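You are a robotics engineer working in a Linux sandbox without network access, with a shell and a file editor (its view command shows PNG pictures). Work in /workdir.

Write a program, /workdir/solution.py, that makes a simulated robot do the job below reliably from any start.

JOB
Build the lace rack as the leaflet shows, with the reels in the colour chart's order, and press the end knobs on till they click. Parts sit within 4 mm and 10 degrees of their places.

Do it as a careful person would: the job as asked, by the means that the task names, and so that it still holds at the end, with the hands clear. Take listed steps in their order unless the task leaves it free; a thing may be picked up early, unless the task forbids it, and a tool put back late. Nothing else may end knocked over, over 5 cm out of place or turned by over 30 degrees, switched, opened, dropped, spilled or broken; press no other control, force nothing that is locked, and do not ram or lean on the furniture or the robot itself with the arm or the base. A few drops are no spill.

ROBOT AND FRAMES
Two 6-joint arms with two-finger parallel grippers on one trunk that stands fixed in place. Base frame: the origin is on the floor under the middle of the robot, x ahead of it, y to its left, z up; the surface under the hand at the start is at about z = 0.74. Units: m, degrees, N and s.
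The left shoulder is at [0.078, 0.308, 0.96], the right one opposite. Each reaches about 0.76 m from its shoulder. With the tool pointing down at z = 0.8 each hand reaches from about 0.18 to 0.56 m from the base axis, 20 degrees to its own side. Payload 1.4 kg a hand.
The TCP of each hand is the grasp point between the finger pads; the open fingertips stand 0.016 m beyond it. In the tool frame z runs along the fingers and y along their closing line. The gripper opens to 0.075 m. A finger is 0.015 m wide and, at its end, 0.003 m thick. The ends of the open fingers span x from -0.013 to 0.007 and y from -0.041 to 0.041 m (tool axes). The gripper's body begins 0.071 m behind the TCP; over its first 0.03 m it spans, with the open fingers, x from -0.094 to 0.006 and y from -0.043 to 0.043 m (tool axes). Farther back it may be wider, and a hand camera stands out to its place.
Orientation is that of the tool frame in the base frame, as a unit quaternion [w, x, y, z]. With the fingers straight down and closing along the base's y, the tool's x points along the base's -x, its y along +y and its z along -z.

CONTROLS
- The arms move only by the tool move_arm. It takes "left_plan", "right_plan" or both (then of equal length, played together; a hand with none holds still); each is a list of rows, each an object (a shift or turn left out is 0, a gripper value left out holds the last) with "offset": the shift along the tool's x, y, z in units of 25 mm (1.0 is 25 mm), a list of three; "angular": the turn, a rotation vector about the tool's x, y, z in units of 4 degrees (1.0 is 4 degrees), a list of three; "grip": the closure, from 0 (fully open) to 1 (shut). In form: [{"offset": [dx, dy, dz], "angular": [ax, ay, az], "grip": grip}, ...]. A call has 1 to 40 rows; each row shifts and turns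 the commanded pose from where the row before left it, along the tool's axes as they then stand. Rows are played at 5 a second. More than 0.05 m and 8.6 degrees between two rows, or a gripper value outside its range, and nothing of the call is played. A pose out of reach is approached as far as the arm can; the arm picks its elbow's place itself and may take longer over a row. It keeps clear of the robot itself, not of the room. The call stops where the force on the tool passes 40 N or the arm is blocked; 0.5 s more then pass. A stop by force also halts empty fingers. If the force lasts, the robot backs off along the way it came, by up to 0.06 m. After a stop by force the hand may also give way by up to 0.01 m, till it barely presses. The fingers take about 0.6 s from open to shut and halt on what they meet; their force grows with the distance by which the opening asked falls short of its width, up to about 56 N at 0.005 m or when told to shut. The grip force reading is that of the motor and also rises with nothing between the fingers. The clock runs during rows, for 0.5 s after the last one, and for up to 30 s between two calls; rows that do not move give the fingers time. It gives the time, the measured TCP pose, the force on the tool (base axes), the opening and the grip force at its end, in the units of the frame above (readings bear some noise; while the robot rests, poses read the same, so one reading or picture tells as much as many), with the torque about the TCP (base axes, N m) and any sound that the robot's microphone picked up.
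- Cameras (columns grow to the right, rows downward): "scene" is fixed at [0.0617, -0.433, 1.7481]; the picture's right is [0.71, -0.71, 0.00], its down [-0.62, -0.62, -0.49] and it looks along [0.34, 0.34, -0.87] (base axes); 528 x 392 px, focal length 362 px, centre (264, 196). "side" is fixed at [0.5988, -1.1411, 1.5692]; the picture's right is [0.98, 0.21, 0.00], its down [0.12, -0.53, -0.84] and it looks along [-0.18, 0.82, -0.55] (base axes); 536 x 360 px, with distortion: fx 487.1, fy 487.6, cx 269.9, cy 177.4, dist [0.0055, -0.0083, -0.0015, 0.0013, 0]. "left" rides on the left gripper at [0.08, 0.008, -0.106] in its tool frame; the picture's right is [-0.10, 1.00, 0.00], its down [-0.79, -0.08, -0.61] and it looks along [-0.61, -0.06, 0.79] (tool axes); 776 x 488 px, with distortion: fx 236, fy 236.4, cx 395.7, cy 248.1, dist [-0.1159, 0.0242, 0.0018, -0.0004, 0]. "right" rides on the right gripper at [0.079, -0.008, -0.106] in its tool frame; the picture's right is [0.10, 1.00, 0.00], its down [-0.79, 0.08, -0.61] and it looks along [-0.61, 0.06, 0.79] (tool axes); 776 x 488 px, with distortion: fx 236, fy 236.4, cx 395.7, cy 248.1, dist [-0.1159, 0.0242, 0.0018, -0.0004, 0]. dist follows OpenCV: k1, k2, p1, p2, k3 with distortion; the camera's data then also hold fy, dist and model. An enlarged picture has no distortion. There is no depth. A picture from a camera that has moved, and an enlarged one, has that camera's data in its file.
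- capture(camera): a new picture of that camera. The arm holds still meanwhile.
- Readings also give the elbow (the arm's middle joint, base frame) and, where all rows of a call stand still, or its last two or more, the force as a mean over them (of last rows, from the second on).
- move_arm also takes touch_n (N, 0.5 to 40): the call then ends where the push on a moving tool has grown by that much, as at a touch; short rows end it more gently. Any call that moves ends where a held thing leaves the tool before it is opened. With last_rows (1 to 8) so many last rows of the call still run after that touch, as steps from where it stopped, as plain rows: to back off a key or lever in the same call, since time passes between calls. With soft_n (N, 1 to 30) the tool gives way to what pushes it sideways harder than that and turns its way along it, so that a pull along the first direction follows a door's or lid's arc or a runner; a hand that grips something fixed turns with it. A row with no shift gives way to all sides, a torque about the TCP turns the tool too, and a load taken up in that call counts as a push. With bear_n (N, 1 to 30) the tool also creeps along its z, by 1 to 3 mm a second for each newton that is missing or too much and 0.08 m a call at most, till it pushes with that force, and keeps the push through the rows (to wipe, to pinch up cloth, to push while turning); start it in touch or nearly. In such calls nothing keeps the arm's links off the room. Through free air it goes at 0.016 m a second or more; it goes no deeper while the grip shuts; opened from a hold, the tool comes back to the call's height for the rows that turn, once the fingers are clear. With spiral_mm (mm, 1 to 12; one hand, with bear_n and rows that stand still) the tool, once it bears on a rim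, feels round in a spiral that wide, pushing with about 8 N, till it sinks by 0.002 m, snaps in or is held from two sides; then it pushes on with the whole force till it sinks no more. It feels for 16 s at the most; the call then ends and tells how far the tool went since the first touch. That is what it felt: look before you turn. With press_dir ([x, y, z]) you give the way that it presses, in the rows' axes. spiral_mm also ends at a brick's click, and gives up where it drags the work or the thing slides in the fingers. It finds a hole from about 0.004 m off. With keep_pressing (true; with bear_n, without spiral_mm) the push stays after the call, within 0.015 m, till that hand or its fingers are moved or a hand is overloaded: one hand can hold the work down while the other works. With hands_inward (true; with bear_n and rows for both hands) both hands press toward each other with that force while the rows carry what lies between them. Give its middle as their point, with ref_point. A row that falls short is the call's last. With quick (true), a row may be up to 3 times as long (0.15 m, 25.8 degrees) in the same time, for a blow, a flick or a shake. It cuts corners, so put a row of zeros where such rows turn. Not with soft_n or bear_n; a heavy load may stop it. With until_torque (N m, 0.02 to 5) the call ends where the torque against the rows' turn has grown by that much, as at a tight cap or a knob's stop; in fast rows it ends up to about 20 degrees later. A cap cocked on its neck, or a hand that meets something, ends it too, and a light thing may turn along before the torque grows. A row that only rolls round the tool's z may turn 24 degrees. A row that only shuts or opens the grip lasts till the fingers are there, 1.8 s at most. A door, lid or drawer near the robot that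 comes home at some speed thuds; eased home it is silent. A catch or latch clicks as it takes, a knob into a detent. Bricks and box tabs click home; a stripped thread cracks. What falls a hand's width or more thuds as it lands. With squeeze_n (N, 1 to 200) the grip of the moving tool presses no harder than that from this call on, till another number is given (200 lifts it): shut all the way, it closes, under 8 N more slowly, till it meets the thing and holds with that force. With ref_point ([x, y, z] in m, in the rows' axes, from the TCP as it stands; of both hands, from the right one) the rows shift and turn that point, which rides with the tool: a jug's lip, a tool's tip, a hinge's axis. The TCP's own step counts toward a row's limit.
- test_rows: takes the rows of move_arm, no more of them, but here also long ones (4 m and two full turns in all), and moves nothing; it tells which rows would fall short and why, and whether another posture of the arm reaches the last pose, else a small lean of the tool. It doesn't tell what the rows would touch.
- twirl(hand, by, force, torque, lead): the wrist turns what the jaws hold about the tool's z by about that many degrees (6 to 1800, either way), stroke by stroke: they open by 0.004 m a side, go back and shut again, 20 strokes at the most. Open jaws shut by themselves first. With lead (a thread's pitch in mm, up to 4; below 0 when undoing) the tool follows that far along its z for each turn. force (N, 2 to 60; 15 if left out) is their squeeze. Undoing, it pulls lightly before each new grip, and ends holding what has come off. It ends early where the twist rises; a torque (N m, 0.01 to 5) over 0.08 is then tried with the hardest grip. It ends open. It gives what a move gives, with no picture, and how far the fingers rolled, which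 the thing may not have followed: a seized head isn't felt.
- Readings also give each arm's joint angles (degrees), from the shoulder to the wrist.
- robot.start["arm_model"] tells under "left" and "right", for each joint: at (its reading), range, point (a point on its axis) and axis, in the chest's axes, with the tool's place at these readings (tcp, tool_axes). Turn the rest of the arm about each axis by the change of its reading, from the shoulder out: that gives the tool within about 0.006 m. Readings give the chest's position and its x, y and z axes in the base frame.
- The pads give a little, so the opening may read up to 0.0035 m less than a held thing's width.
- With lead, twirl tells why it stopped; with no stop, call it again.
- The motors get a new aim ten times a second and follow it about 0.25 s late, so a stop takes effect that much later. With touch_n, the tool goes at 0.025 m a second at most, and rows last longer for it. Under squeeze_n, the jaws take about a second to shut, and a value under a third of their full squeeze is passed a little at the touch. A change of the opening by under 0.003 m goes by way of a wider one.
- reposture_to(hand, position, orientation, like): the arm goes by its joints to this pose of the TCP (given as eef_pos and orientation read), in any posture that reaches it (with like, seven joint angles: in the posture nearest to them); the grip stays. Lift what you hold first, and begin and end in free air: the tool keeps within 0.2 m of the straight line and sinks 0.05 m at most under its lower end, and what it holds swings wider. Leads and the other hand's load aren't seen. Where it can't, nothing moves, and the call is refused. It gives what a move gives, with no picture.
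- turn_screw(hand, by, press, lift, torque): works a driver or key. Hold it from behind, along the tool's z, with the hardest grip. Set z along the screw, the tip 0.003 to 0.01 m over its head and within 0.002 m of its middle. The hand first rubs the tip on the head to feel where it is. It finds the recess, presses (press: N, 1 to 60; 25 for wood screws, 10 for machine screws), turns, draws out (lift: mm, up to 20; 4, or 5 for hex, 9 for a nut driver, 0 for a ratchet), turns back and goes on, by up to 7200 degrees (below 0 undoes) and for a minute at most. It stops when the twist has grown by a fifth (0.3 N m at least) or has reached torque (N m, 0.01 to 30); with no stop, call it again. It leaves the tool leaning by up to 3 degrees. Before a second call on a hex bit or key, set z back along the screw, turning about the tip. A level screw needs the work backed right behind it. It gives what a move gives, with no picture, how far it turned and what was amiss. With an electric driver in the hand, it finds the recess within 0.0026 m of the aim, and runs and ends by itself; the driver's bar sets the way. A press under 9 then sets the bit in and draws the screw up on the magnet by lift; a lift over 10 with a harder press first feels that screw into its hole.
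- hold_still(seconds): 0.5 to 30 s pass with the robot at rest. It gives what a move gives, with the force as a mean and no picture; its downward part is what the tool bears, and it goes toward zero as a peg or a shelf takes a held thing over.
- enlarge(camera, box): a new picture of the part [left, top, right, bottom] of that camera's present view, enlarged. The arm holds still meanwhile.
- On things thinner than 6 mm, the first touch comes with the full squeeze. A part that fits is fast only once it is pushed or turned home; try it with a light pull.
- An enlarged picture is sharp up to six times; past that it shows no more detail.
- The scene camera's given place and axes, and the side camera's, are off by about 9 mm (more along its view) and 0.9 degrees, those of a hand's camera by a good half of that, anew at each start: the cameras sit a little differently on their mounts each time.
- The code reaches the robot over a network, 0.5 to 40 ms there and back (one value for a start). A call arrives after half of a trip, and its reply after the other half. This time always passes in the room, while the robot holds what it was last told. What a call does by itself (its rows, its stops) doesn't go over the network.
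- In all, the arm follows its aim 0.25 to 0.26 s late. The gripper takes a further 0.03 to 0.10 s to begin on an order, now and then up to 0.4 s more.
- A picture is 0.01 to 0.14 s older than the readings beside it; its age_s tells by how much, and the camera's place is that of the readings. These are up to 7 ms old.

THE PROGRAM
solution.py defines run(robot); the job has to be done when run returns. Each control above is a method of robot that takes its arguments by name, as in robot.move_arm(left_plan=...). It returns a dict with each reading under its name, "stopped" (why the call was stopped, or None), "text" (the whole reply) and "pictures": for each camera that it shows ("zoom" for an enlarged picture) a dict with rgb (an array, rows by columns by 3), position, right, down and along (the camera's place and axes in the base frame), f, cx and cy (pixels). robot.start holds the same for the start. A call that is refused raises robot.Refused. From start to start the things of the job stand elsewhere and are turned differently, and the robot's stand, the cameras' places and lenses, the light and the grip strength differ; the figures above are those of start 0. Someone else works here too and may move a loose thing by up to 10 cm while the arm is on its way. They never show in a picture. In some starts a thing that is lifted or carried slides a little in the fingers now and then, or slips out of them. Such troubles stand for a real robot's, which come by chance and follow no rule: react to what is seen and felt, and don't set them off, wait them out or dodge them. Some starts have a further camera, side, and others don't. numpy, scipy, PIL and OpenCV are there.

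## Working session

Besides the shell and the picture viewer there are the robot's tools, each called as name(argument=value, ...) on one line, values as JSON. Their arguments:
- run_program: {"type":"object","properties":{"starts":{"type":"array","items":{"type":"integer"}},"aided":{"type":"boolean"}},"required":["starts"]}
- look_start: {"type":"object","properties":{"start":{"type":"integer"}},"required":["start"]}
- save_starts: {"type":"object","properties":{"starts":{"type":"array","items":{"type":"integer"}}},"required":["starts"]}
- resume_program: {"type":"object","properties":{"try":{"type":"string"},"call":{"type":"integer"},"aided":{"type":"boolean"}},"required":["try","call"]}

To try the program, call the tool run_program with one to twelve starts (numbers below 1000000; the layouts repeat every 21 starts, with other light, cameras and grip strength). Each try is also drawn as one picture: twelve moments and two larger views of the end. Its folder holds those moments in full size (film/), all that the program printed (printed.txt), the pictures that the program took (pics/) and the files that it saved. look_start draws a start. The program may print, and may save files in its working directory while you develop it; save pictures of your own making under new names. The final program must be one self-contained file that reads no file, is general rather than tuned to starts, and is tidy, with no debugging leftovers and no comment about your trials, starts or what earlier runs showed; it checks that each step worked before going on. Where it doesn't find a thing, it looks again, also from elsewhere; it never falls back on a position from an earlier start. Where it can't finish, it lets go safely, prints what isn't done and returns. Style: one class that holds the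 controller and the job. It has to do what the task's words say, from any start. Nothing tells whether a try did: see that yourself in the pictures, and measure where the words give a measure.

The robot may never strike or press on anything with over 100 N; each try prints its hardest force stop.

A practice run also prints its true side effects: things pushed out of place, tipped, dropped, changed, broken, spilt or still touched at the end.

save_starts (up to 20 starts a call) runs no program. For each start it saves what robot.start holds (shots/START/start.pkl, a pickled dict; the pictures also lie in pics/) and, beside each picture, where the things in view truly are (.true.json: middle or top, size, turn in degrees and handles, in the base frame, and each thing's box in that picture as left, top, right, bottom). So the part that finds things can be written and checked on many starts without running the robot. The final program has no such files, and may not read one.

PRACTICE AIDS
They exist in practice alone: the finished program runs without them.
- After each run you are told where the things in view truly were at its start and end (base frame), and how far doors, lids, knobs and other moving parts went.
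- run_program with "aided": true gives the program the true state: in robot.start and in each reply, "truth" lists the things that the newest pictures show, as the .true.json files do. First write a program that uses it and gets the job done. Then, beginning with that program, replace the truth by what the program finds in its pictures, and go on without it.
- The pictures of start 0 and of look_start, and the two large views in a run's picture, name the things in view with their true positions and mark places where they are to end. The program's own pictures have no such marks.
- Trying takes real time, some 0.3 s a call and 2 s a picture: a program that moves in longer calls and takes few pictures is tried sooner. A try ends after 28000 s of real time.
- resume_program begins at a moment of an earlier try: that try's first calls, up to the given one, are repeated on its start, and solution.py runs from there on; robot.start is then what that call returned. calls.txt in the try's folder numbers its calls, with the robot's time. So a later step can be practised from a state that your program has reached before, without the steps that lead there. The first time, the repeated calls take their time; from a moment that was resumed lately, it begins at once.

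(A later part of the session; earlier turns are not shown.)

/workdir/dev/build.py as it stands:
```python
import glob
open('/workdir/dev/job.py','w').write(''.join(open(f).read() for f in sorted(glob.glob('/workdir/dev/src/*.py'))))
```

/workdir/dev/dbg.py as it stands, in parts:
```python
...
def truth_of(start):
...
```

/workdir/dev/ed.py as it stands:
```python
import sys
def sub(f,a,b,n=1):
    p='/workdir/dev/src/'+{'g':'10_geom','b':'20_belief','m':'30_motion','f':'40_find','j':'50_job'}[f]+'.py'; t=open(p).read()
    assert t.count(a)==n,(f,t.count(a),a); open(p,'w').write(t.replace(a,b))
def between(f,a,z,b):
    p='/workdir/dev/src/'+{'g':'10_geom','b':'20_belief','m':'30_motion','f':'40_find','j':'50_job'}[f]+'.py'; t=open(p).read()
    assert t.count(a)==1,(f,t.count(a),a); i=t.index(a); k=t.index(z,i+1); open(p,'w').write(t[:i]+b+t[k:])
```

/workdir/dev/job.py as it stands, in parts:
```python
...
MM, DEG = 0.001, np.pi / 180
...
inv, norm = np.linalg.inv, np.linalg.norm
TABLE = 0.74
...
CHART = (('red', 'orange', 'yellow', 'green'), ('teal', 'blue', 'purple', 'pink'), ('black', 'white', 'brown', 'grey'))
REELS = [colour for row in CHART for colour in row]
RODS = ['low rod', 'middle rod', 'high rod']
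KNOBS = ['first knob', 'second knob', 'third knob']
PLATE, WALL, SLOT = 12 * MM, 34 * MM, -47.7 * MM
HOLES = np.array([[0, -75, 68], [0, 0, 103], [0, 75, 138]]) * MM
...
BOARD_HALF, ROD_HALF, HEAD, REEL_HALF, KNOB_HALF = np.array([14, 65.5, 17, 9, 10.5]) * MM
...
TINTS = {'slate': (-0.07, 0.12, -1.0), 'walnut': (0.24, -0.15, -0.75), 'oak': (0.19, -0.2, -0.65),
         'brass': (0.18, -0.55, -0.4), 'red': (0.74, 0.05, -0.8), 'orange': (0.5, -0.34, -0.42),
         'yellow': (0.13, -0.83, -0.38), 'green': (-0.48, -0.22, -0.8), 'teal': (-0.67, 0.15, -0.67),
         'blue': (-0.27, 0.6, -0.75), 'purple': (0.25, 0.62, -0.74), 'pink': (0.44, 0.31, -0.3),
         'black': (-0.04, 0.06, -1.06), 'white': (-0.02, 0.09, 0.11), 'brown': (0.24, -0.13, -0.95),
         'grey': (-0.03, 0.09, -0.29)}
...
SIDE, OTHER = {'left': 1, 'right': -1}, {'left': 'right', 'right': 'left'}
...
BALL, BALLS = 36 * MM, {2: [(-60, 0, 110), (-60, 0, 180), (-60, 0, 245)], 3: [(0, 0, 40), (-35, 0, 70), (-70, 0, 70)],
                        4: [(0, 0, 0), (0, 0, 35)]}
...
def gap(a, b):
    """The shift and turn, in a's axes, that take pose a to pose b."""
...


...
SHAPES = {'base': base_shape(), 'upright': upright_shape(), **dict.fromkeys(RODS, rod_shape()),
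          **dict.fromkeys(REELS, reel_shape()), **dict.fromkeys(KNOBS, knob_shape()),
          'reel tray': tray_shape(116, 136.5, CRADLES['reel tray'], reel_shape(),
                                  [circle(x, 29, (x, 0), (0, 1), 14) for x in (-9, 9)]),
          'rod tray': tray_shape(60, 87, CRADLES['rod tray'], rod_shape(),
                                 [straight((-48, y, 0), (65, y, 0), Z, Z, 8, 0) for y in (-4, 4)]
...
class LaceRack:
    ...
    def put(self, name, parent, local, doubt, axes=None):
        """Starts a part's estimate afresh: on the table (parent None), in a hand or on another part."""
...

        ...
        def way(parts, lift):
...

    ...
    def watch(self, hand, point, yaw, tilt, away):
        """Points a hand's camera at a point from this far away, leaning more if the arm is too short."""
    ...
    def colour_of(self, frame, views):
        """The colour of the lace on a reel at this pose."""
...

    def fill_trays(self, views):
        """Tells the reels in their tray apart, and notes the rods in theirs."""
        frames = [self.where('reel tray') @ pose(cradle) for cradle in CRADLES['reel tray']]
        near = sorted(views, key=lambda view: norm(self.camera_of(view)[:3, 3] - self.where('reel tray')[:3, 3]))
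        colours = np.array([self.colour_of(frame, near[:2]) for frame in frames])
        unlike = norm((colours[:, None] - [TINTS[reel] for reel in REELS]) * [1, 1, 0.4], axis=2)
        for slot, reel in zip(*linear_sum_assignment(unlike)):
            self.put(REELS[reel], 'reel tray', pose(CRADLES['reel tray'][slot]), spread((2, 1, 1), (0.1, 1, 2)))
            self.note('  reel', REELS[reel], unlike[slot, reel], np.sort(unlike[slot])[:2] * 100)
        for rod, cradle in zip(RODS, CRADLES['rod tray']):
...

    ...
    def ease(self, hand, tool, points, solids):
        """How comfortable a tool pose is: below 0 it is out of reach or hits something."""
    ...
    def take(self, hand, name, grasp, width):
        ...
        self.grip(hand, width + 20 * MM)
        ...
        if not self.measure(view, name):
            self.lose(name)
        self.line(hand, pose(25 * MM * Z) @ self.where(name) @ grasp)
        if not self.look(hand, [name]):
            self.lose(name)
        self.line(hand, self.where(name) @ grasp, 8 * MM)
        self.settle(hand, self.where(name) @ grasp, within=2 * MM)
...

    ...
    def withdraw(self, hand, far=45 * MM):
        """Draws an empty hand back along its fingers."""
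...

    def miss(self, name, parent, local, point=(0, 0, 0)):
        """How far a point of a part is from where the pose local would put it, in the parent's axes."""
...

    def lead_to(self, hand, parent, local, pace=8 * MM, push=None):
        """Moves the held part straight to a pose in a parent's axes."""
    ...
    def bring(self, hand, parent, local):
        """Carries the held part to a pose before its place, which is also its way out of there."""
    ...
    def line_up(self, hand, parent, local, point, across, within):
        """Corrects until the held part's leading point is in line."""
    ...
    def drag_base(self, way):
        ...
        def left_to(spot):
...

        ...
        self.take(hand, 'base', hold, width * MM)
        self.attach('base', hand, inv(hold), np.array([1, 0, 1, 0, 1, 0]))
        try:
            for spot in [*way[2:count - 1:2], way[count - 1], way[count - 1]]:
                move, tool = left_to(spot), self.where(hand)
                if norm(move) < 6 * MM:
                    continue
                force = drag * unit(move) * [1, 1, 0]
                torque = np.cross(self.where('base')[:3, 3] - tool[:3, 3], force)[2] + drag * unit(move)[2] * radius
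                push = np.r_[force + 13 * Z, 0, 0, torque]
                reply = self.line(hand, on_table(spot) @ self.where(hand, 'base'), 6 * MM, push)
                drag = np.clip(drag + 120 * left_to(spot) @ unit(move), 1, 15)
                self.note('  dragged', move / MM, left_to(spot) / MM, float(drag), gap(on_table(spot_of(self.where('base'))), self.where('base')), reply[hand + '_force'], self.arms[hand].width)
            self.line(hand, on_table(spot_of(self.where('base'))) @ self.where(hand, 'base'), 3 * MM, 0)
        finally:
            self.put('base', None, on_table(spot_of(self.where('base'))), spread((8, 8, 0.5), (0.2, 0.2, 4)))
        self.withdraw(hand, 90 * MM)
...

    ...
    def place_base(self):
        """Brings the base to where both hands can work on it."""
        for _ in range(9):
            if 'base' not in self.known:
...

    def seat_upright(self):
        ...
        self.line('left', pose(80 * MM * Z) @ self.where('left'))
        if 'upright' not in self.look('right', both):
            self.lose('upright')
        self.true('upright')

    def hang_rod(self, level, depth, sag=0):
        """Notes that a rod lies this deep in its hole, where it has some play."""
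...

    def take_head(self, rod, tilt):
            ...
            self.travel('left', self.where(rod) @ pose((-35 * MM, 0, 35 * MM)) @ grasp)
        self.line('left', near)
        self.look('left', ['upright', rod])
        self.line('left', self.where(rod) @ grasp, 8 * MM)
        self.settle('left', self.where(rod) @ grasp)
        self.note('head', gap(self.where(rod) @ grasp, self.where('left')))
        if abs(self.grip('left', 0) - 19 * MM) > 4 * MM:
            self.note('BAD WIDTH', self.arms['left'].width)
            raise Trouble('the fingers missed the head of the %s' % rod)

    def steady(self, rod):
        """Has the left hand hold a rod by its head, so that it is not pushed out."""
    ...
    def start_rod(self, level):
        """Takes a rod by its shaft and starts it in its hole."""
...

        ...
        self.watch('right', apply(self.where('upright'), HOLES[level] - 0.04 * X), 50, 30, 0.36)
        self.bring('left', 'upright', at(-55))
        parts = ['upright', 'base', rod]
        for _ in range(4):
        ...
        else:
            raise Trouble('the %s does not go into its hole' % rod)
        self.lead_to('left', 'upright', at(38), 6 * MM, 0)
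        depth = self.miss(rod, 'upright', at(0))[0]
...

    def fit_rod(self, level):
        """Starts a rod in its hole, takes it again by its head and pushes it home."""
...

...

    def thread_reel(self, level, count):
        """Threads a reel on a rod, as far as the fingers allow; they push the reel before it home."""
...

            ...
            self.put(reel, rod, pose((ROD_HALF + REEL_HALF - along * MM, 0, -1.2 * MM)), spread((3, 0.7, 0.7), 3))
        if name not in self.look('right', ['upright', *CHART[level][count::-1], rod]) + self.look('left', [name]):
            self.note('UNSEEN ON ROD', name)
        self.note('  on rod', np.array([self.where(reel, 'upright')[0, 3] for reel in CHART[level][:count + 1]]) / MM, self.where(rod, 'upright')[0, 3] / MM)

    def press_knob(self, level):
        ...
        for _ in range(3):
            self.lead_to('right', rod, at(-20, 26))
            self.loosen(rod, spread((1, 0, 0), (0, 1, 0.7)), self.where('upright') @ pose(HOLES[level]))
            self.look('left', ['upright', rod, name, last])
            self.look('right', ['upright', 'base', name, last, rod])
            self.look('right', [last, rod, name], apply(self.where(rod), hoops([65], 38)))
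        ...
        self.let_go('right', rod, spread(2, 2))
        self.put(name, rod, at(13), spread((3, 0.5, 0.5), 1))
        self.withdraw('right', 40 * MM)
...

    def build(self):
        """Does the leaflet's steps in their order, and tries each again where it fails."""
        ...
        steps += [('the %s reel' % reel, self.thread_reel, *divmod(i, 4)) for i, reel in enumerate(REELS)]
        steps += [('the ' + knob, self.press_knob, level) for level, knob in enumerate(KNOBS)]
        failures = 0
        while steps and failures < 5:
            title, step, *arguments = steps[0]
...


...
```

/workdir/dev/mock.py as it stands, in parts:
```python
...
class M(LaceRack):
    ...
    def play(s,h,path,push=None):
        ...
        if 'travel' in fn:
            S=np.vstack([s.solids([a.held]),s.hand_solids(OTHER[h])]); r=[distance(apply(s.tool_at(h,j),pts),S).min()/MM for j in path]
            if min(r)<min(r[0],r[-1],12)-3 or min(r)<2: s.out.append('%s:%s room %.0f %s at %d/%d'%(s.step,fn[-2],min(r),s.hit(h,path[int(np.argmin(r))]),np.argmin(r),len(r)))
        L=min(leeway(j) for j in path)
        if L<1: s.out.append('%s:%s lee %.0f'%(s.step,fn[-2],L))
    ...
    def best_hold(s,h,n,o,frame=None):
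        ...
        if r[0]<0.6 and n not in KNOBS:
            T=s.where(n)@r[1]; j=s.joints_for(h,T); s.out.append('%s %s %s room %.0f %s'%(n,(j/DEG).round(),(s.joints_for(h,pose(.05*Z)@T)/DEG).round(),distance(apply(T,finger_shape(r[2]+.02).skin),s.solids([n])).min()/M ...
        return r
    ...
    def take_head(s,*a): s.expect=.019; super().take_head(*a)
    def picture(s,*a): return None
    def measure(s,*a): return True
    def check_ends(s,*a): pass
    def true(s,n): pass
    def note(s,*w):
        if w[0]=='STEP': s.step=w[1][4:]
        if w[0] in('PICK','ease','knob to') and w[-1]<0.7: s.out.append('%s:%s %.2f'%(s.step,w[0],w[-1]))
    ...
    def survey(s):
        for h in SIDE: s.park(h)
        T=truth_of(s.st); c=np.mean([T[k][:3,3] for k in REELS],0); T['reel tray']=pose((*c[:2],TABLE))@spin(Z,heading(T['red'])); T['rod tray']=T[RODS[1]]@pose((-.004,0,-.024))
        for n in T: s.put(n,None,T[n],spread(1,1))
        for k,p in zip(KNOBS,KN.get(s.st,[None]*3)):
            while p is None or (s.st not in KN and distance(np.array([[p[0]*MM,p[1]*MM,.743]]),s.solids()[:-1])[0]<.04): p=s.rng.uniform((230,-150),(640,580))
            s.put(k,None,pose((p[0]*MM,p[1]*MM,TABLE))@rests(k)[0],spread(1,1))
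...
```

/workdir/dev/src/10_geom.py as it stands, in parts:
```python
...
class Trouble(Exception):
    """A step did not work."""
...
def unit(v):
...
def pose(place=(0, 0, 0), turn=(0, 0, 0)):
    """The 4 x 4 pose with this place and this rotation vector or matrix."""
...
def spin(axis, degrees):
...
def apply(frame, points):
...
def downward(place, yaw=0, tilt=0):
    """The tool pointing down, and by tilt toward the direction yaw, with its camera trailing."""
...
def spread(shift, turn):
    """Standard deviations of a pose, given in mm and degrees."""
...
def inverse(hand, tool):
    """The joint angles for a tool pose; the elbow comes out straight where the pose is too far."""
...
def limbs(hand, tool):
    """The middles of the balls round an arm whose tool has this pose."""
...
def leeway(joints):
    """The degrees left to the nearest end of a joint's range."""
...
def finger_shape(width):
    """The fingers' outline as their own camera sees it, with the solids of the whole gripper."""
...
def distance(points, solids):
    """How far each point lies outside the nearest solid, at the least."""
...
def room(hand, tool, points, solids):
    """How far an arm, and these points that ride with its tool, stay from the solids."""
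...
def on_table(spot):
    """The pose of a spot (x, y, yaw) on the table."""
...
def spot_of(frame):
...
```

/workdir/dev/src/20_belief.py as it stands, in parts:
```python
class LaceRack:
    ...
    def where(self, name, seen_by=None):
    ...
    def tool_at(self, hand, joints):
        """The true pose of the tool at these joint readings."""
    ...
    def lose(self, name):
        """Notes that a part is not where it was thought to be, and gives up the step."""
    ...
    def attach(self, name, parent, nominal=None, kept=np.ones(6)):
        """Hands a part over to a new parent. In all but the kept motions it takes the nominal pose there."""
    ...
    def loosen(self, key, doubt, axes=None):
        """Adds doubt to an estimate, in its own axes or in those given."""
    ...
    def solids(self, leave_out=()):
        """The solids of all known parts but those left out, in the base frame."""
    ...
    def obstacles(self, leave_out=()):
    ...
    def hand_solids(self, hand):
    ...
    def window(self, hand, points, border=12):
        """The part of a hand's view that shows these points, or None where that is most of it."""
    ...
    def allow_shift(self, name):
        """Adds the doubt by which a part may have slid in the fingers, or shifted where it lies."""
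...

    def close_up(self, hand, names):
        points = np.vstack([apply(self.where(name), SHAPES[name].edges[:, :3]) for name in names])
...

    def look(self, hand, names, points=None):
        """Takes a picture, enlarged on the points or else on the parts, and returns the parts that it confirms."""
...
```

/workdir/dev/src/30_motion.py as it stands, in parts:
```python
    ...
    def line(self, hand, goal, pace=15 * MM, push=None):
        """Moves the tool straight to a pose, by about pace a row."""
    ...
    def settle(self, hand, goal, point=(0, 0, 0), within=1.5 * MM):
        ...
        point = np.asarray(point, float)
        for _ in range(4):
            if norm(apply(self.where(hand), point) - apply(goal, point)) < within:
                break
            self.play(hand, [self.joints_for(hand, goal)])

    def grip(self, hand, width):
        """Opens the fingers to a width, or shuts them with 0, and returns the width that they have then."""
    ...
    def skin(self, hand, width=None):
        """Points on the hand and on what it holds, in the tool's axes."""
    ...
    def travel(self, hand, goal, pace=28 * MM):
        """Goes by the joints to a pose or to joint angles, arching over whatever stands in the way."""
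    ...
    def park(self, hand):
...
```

```bash
cd /workdir/dev; cat > e2.py <<'E'
from ed import *
between('b','    def close_up(self','    def look(self','''    def close_up(self, hand, names, border=12):
        points = np.vstack([apply(self.where(name), SHAPES[name].edges[:, :3]) for name in names])
        return self.picture(hand, self.window(hand, points, border))

    def check_hold(self, hand):
        """Looks closely at a held part, and tells whether it has slid in the fingers."""
        name = self.arms[hand].held
        self.shifted.discard(name)
        for border in (18, 35, 60):
            if self.measure(self.close_up(hand, [name], border), name):
                return name in self.shifted
            self.note('  UNSEEN IN HAND', name)
            self.loosen(name, spread((7, 0.5, 7), (2, 14, 2)), self.where(hand))
            self.shifted.add(name)
        raise Trouble('the %s does not sit well in the fingers' % name)

''')
sub('f','''    def fill_trays(self, views):''','''    def check_colour(self, view, reel):
        """Makes sure that the reel in a close picture has the colour that is wanted."""
        unlike = norm((self.colour_of(self.where(reel), [view]) - [TINTS[each] for each in REELS]) * [1, 1, 0.4], axis=1)
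        if unlike[REELS.index(reel)] > unlike.min() + 0.1:
            self.note('WRONG COLOUR', unlike * 100)
            self.lose(reel)

    def fill_trays(self, views):''')
sub('j','''            self.lose(name)
        self.line(hand, pose(25 * MM * Z)''','''            self.lose(name)
        if name in REELS:
            self.check_colour(view, name)
        self.line(hand, pose(25 * MM * Z)''')
sub('j','''        if not self.look(hand, [name]):
            self.note('UNSEEN IN HAND', name)
''','''        self.check_hold(hand)
''')
sub('j','''    def miss(self, name, parent''','''    def confirm(self, name, names):
        """Looks at a part on the rack, from other sides if need be. Where it does not show, it counts as lost."""
        for side in (None, (30, 15), (70, 25), (-5, 25)):
            if side:
                self.note('  UNSEEN', name)
                self.watch('right', self.where(name)[:3, 3], *side, 0.26)
            if name in self.look('right', names):
                return
        self.lose(name)

    def miss(self, name, parent''')
between('j',"        self.attach('base', hand, inv(hold)",'            self.line(hand, on_table(spot_of','''        self.attach('base', hand, inv(hold), np.array([1, 0, 1, 0, 1, 0]))
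        try:
            for spot in [*way[2:count - 1:2], way[count - 1], way[count - 1]]:
                move = left_to(spot)
                if norm(move) < 6 * MM:
                    continue
                force = drag * unit(move) * [1, 1, 0] + 13 * Z
                lever = apply(self.where('base'), -10 * MM * X) - self.where(hand)[:3, 3]
                push = np.r_[force, np.cross(lever, force) + drag * unit(move)[2] * radius * Z]
                reply = self.line(hand, on_table(spot) @ self.where(hand, 'base'), 6 * MM, push)
                drag = np.clip(drag + 120 * left_to(spot) @ unit(move), 1, 15)
                self.note('  dragged', move / MM, left_to(spot) / MM, float(drag), gap(on_table(spot_of(self.where('base'))), self.where('base')), reply[hand + '_force'], self.arms[hand].width, self.arms[hand].joints / DEG)
                if self.arms[hand].width > (width + 4) * MM or self.where('base')[2, 3] > TABLE + 11 * MM:
                    break
''')
sub('j','''            self.line(hand, on_table(spot_of(self.where('base'))) @ self.where(hand, 'base'), 3 * MM, 0)
''','''            self.line(hand, on_table(spot_of(self.where('base'))) @ self.where(hand, 'base'), 3 * MM, 0)
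            self.note('  eased', self.arms[hand].joints / DEG, (inverse(hand, self.arms[hand].command) - self.arms[hand].joints) / DEG)
''')
sub('j','for _ in range(9):','for _ in range(12):')
# upright
sub('j','''        for _ in range(4):
            for height in (16, 9.5):
''','''        for _ in range(4):
            self.check_hold('left')
            for height in (16, 9.5):
''')
sub('j','''        if 'upright' not in self.look('right', both):
            self.lose('upright')
''','''        self.confirm('upright', both)
''')
# rods
between('j',"        parts = ['upright', 'base', rod]","        else:\n            raise Trouble('the %s does not go into its hole'",'''        for attempt in range(6):
            self.check_hold('left')
            self.look('left', ['upright', 'base'])
            self.note('tip', self.miss(rod, 'upright', at(0), ROD_HALF * X) / MM)
            self.look('right', ['upright', 'base'])
            self.look('right', [rod])
            self.note('tip', self.miss(rod, 'upright', at(0), ROD_HALF * X) / MM)
            self.lead_to('left', 'upright', at(-12))
            self.look('left', ['upright', 'base'])
            # The hand's own camera cannot tell how high the tip is, so after a slide the other one looks again.
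            if not self.check_hold('left') or attempt % 2:
                self.note('tip', self.miss(rod, 'upright', at(0), ROD_HALF * X) / MM)
                self.line_up('left', 'upright', at(-4), ROD_HALF * X, Y + Z, 1.2 * MM)
                self.lead_to('left', 'upright', at(20), 4 * MM, 0)
                self.note('by joints', self.miss(rod, 'upright', at(0), ROD_HALF * X) / MM)
                self.loosen(rod, spread(1, 1), self.where('left'))
                self.allow_shift('upright')
                self.look('left', ['upright', 'base', rod])
                self.note('seen', self.miss(rod, 'upright', at(0), ROD_HALF * X) / MM, gap(pose((SLOT, 0, PLATE)), self.where('upright', 'base')))
                if self.miss(rod, 'upright', at(0), ROD_HALF * X)[0] > 9 * MM:
                    break
                self.note('MISSED HOLE')
                self.allow_shift(rod)
                self.put('upright', 'base', pose((SLOT, 0, PLATE)), spread(0.4, (0.3, 1, 0.3)))
            self.lead_to('left', 'upright', at(-60))
''')
sub('j',"self.bring('left', 'upright', at(-55))","self.bring('left', 'upright', at(-60))")
between('j','    def fit_rod(self','    def thread_reel','''    def push_home(self, level, ways):
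        """Pushes a rod, held by its head, through these depths in mm and home, lets go and looks."""
        def at(depth):
            return pose(HOLES[level] + (depth * MM - BOARD_HALF - ROD_HALF) * X)

        rod = RODS[level]
        hold = self.where('left', rod)
        try:
            for depth, push in [(depth, 0) for depth in ways] + [(115, 1), (114, 2.5), (114, 0)]:
                reply = self.line('left', self.where('upright') @ at(depth) @ hold, 8 * MM, push * self.where('upright')[:3, 0])
                self.note('pushed', depth, gap(at(depth) @ hold, self.where('left', 'upright')), reply['left_force'])
        finally:
            self.hang_rod(level, min((self.where('left', 'upright') @ inv(hold))[0, 3] - at(0)[0, 3], 114 * MM))
        self.withdraw('left')
        self.rock_upright()
        if rod not in self.look('left', ['upright', rod]) or self.miss(rod, 'upright', at(114))[0] < -2.5 * MM:
            raise Trouble('the %s is not home' % rod)
        self.note('home', gap(at(114), self.where(rod, 'upright')))
        self.true(rod)

    def fit_rod(self, level):
        """Starts a rod in its hole, takes it again by its head and pushes it home."""
        rod = RODS[level]
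        if self.parent[rod] != 'upright' or rod not in self.known:
            self.start_rod(level)
        self.take_head(rod, 35)
        self.push_home(level, [(self.where(rod, 'upright')[0, 3] + BOARD_HALF + ROD_HALF) / MM + 2, 110])

''')
sub('j','''    def hang_rod(self''','''    def rock_upright(self):
        """Notes that the upright may lean otherwise in its slot than before."""
        self.loosen('upright', spread((0.3, 0.2, 0.1), (0.1, 1, 0.1)))

    def hang_rod(self''')
sub('j','''        self.line('left', near)
        self.look('left', ['upright', rod])
''','''        self.line('left', near)
        self.rock_upright()
        if rod not in self.look('left', ['upright', rod]):
            self.note('UNSEEN HEAD', rod)
            self.loosen(rod, 15 * MM * np.eye(6)[0])
            if rod not in self.look('left', ['base', 'upright', rod]):
                raise Trouble('the head of the %s does not show' % rod)
''')
# reels
sub('j','''        for _ in range(4):
            self.loosen(rod, spread((1, 0, 0), (0, 1, 0.7)), self.where('upright') @ pose(HOLES[level]))
            self.look('right', ['upright', rod, name])
''','''        for _ in range(4):
            self.check_hold('right')
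            self.rock_upright()
            self.loosen(rod, spread((1, 0, 0), (0, 1, 0.7)), self.where('upright') @ pose(HOLES[level]))
            self.look('right', ['upright', rod])
''')
sub('j','''        if name not in self.look('right', ['upright', *CHART[level][count::-1], rod]) + self.look('left', [name]):
            self.note('UNSEEN ON ROD', name)
''','''        self.rock_upright()
        self.confirm(name, ['upright', *CHART[level][count::-1], rod])
''')
# knobs
sub('j','''            self.lead_to('right', rod, at(-20, 26))
            self.loosen(rod''','''            self.lead_to('right', rod, at(-20, 26))
            self.check_hold('right')
            self.rock_upright()
            self.loosen(rod''')
sub('j',"self.look('right', ['upright', 'base', name, last, rod])","self.look('right', ['upright', 'base', last, rod])")
between('j',"        self.put(name, rod, at(13)",'    def build(self)','''        self.put(name, rod, at(10), spread((2, 0.5, 0.5), 1))
        self.withdraw('right', 40 * MM)

    def finish_rod(self, level):
        """Pushes a rod home again, since its knob has pressed it back, and looks at the knob."""
        self.steady(RODS[level])
        self.push_home(level, [])
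        self.watch('right', apply(self.where(RODS[level]), ROD_HALF * X), 30, 15, 0.2)
        self.confirm(KNOBS[level], ['upright', KNOBS[level], CHART[level][-1]])
        self.note('knob at', self.where(KNOBS[level], 'upright')[:3, 3] / MM, self.where(KNOBS[level], RODS[level])[:3, 3] / MM)

    def straighten(self):
        """Rocks the upright back with a fingertip on its top, so that its foot slides to the slot's front wall.

        With its foot there it stands straight under the weight of the reels.
        """
        def on_top(lean):
            return self.where('base') @ pose((SLOT, 0, PLATE + 10 * MM)) @ spin(Y, lean) @ pose(-10 * MM * Z) @ touch

        self.park('right')
        self.grip('left', 0)
        touches = [downward((4 * MM, 75 * MM, 168 * MM), yaw, tilt) @ pose((-3 * MM, 0, -16 * MM))
                   for yaw in (0, 30, 60, 90) for tilt in (10, 25, 40)]
        touch = max(touches, key=lambda each: self.ease('left', self.where('upright') @ each, self.skin('left'),
                                                        self.obstacles(['upright', *CHART[2]])))
        for attempt in range(4):
            self.watch('left', apply(self.where('upright'), 60 * MM * Z), -30, 20, 0.36)
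            self.rock_upright()
            if len(self.look('left', ['base', 'upright'])) < 2:
                raise Trouble('the rack does not show')
            lean = gap(pose((SLOT, 0, PLATE)), self.where('upright', 'base'))[4] / DEG
            self.note('lean', lean)
            self.true('upright')
            if lean < 1.2 or attempt == 3:
                return
            self.travel('left', pose(30 * MM * Z) @ on_top(lean))
            self.look('left', ['upright'])
            back = -self.where('base')[:3, 0]
            for to, push in ((lean, 0 * Z), (lean, -7 * Z), (-3, (3 + attempt) * back - 7 * Z), (-0.8, -7 * Z), (-0.8, 0 * Z)):
                reply = self.line('left', on_top(to), 3 * MM, push)
                self.note('  rocked', to, (self.where('left', 'base') - inv(self.where('base')) @ on_top(to))[:3, 3] / MM, reply['left_force'])
            self.line('left', pose(40 * MM * Z) @ self.where('left'))
            self.put('upright', 'base', pose((SLOT, 0, PLATE)), spread(0.5, (0.2, 1, 0.3)))

''')
sub('j','''        steps += [('the ' + knob, self.press_knob, level) for level, knob in enumerate(KNOBS)]
''','''        for level, knob in enumerate(KNOBS):
            steps += [('the ' + knob, self.press_knob, level), ('checking the ' + knob, self.finish_rod, level)]
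        steps += [('setting the upright straight', self.straighten)]
''')
sub('j','failures < 5','failures < 6')
E
python3 e2.py && python3 build.py && python3 - <<'E'
t=open('/workdir/dev/mock.py').read()
t=t.replace("S=np.vstack([s.solids([a.held]),s.hand_solids(OTHER[h])]); r=[distance(apply(s.tool_at(h,j),pts),S).min()/MM for j in path]","S=np.vstack([s.obstacles([a.held]),s.hand_solids(OTHER[h])]); r=[room(h,s.tool_at(h,j),pts,S)/MM for j in path]")
t=t.replace("        L=min(leeway(j)","        r=min(distance(limbs(h,s.tool_at(h,j)),s.obstacles([a.held])).min()-BALL for j in path[::2])/MM\n        if r<8: s.out.append('%s:%s limb %.0f'%(s.step,fn[-2],r))\n        L=min(leeway(j)")
t=t.replace("s.solids()[:-1]","s.solids()").replace("distance(apply(T,finger_shape(r[2]+.02).skin),s.solids([n])).min()/MM","room(h,T,finger_shape(r[2]+.02).skin,s.obstacles([n]))/MM")
t=t.replace("    def true(s,n): pass","    def true(s,n): pass\n    def check_colour(s,*a): pass\n    def straighten(s): s.put('upright','base',pose((SLOT,0,PLATE))@spin(Y,2.9),spread(1,1)); s.expect=0; super().straighten()")
t=t.replace("        T=truth_of(s.st);","        s.edge={0:.23,5:.25,12:.285,4:.235,6:.235,15:.235}.get(s.st,.2); T=truth_of(s.st);").replace("def picture(s,*a)","def picture(s,*a)")
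open('/workdir/dev/mock.py','w').write(t)
E
(python3 mock.py 'range(0,20,2)' > /tmp/m0.txt 2>&1 &) ; timeout 570 python3 mock.py 'range(1,20,2)' > /tmp/m1.txt 2>&1; cat /tmp/m0.txt /tmp/m1.txt | cut -c1-700
```

```text
The lace rack is built.
0 t 708 cpu 49 k290,-90
The lace rack is built.
2 t 726 cpu 61 ing the parts:park lee -3; k275,-135; k290,-90
The lace rack is built.
4 t 751 cpu 57 k275,-60
The lace rack is built.
6 t 720 cpu 54 k260,-30; high rod [ 19.  72.  50.  38.  30. -66.] [ 19.  67.  48.  45.  30. -66.] room 2 [ 4.4 -3.8 -8.1]; high rod:PICK 0.56; k290,-60
The lace rack is built.
8 t 721 cpu 54 k350,180; k290,-90; third knob:take limb 7; third knob:pick limb 7
The lace rack is built.
10 t 684 cpu 52 upright:take lee -0; upright:withdraw lee -2; upright:watch lee -2; k290,-105; second knob:take limb 5; second knob:take limb 4; second knob:pick limb 4; second knob:bring limb 6
The lace rack is built.
12 t 766 cpu 55 k339,180; high rod [ 16.  72.  57.  14.  25. -83.] [ 16.  66.  56.  20.  25. -83.] room 1 [ 6.5 -2.5 -7.2]; high rod:PICK 0.20; k309,-90
The lace rack is built.
14 t 720 cpu 65 k275,-60
The lace rack is built.
16 t 733 cpu 62 k260,180; k305,-105
The lace rack is built.
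1 t 717 cpu 50 k275,-45
The lace rack is built.
3 t 707 cpu 50 ing the parts:park lee 0; k275,-60
The lace rack is built.
5 t 795 cpu 62 k275,240; upright:withdraw lee -2; upright:watch lee -2; k275,-60
The lace rack is built.
7 t 718 cpu 51 ing the parts:park lee 1; k290,-135
The lace rack is built.
9 t 720 cpu 53 ing the parts:park lee -1; k380,150; low rod [   3.   28.  141.   31.   30. -112.] [   3.   17.  140.   44.   30. -112.] room 2 [-2.8 -5.1 -8.1]; low rod:PICK 0.17; middle rod [   5.   27.  136.   29.   25. -110.] [   5.   17.  134.   41.   25. -110.] room 5 [-1.5 -4.5 -8.8]; middle rod:PICK 0.38; k305,-120
The lace rack is built.
11 t 742 cpu 57 upright:withdraw lee -2; upright:watch lee -2; k305,-105
The lace rack is built.
13 t 711 cpu 58 k305,-90; k305,-105
The lace rack is built.
15 t 697 cpu 49 k290,-90
The lace rack is built.
17 t 662 cpu 48 ing the parts:park lee -3; first knob:PICK 0.65; k290,-120
The lace rack is built.
19 t 740 cpu 61 k305,-120
```

```bash
cd /workdir; cat solution.py; ls dev dev/src runs | head -150; wc -l dev/src/*.py dev/job.py
```

```text
import sys; sys.path.insert(0,'/workdir/dev')
from dbg import *
def run(robot):
    s=Dbg(robot)
    try: s.build()
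    except Exception: s.say('CRASH',traceback.format_exc()); print(traceback.format_exc()[-600:])
dev:
__pycache__
a.py
build.py
cal.py
cal2.py
cal3.py
cam.py
cand.py
dbg.py
e1.py
e2.py
ed.py
edge.py
f1.py
f2.py
f3.py
job.py
job_prev.py
kin.py
kin2.py
lib0.py
lib1.py
m1.py
m10.py
m11.py
m12.py
m13.py
m14.py
m15.py
m16.py
m17.py
m18.py
m2.py
m3.py
m4.py
m5.py
m6.py
m7.py
m8.py
m9.py
mock.py
mods.py
mont.py
p1.py
p2.py
p3.py
r1.py
r2.py
r3.py
rch.py
rch2.py
src
src_021
src_old
sv.py
sv2.py
t1.py
t2.py
z1.py
z2.py
z3.py
z4.py
z5.py

dev/src:
10_geom.py
20_belief.py
30_motion.py
40_find.py
50_job.py

runs:
002_start0
003_start0
004_start3
005_start3
006_start19
006_start2
006_start3
007_start3
008_start12
008_start3
009_start12
009_start3
010_start2
010_start7
011_start3
012_start3
013_start12
013_start3
014_start0
014_start1
014_start10
014_start12
014_start19
014_start4
014_start7
014_start9
015_start3
016_start3
017_start3
018_start24
018_start3
018_start45
019_start24
019_start3
019_start45
020_start24
020_start3
020_start45
021_start105
021_start109
021_start112
021_start117
   626 dev/src/10_geom.py
   251 dev/src/20_belief.py
   144 dev/src/30_motion.py
   210 dev/src/40_find.py
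   559 dev/src/50_job.py
  1790 dev/job.py
  3580 total
```

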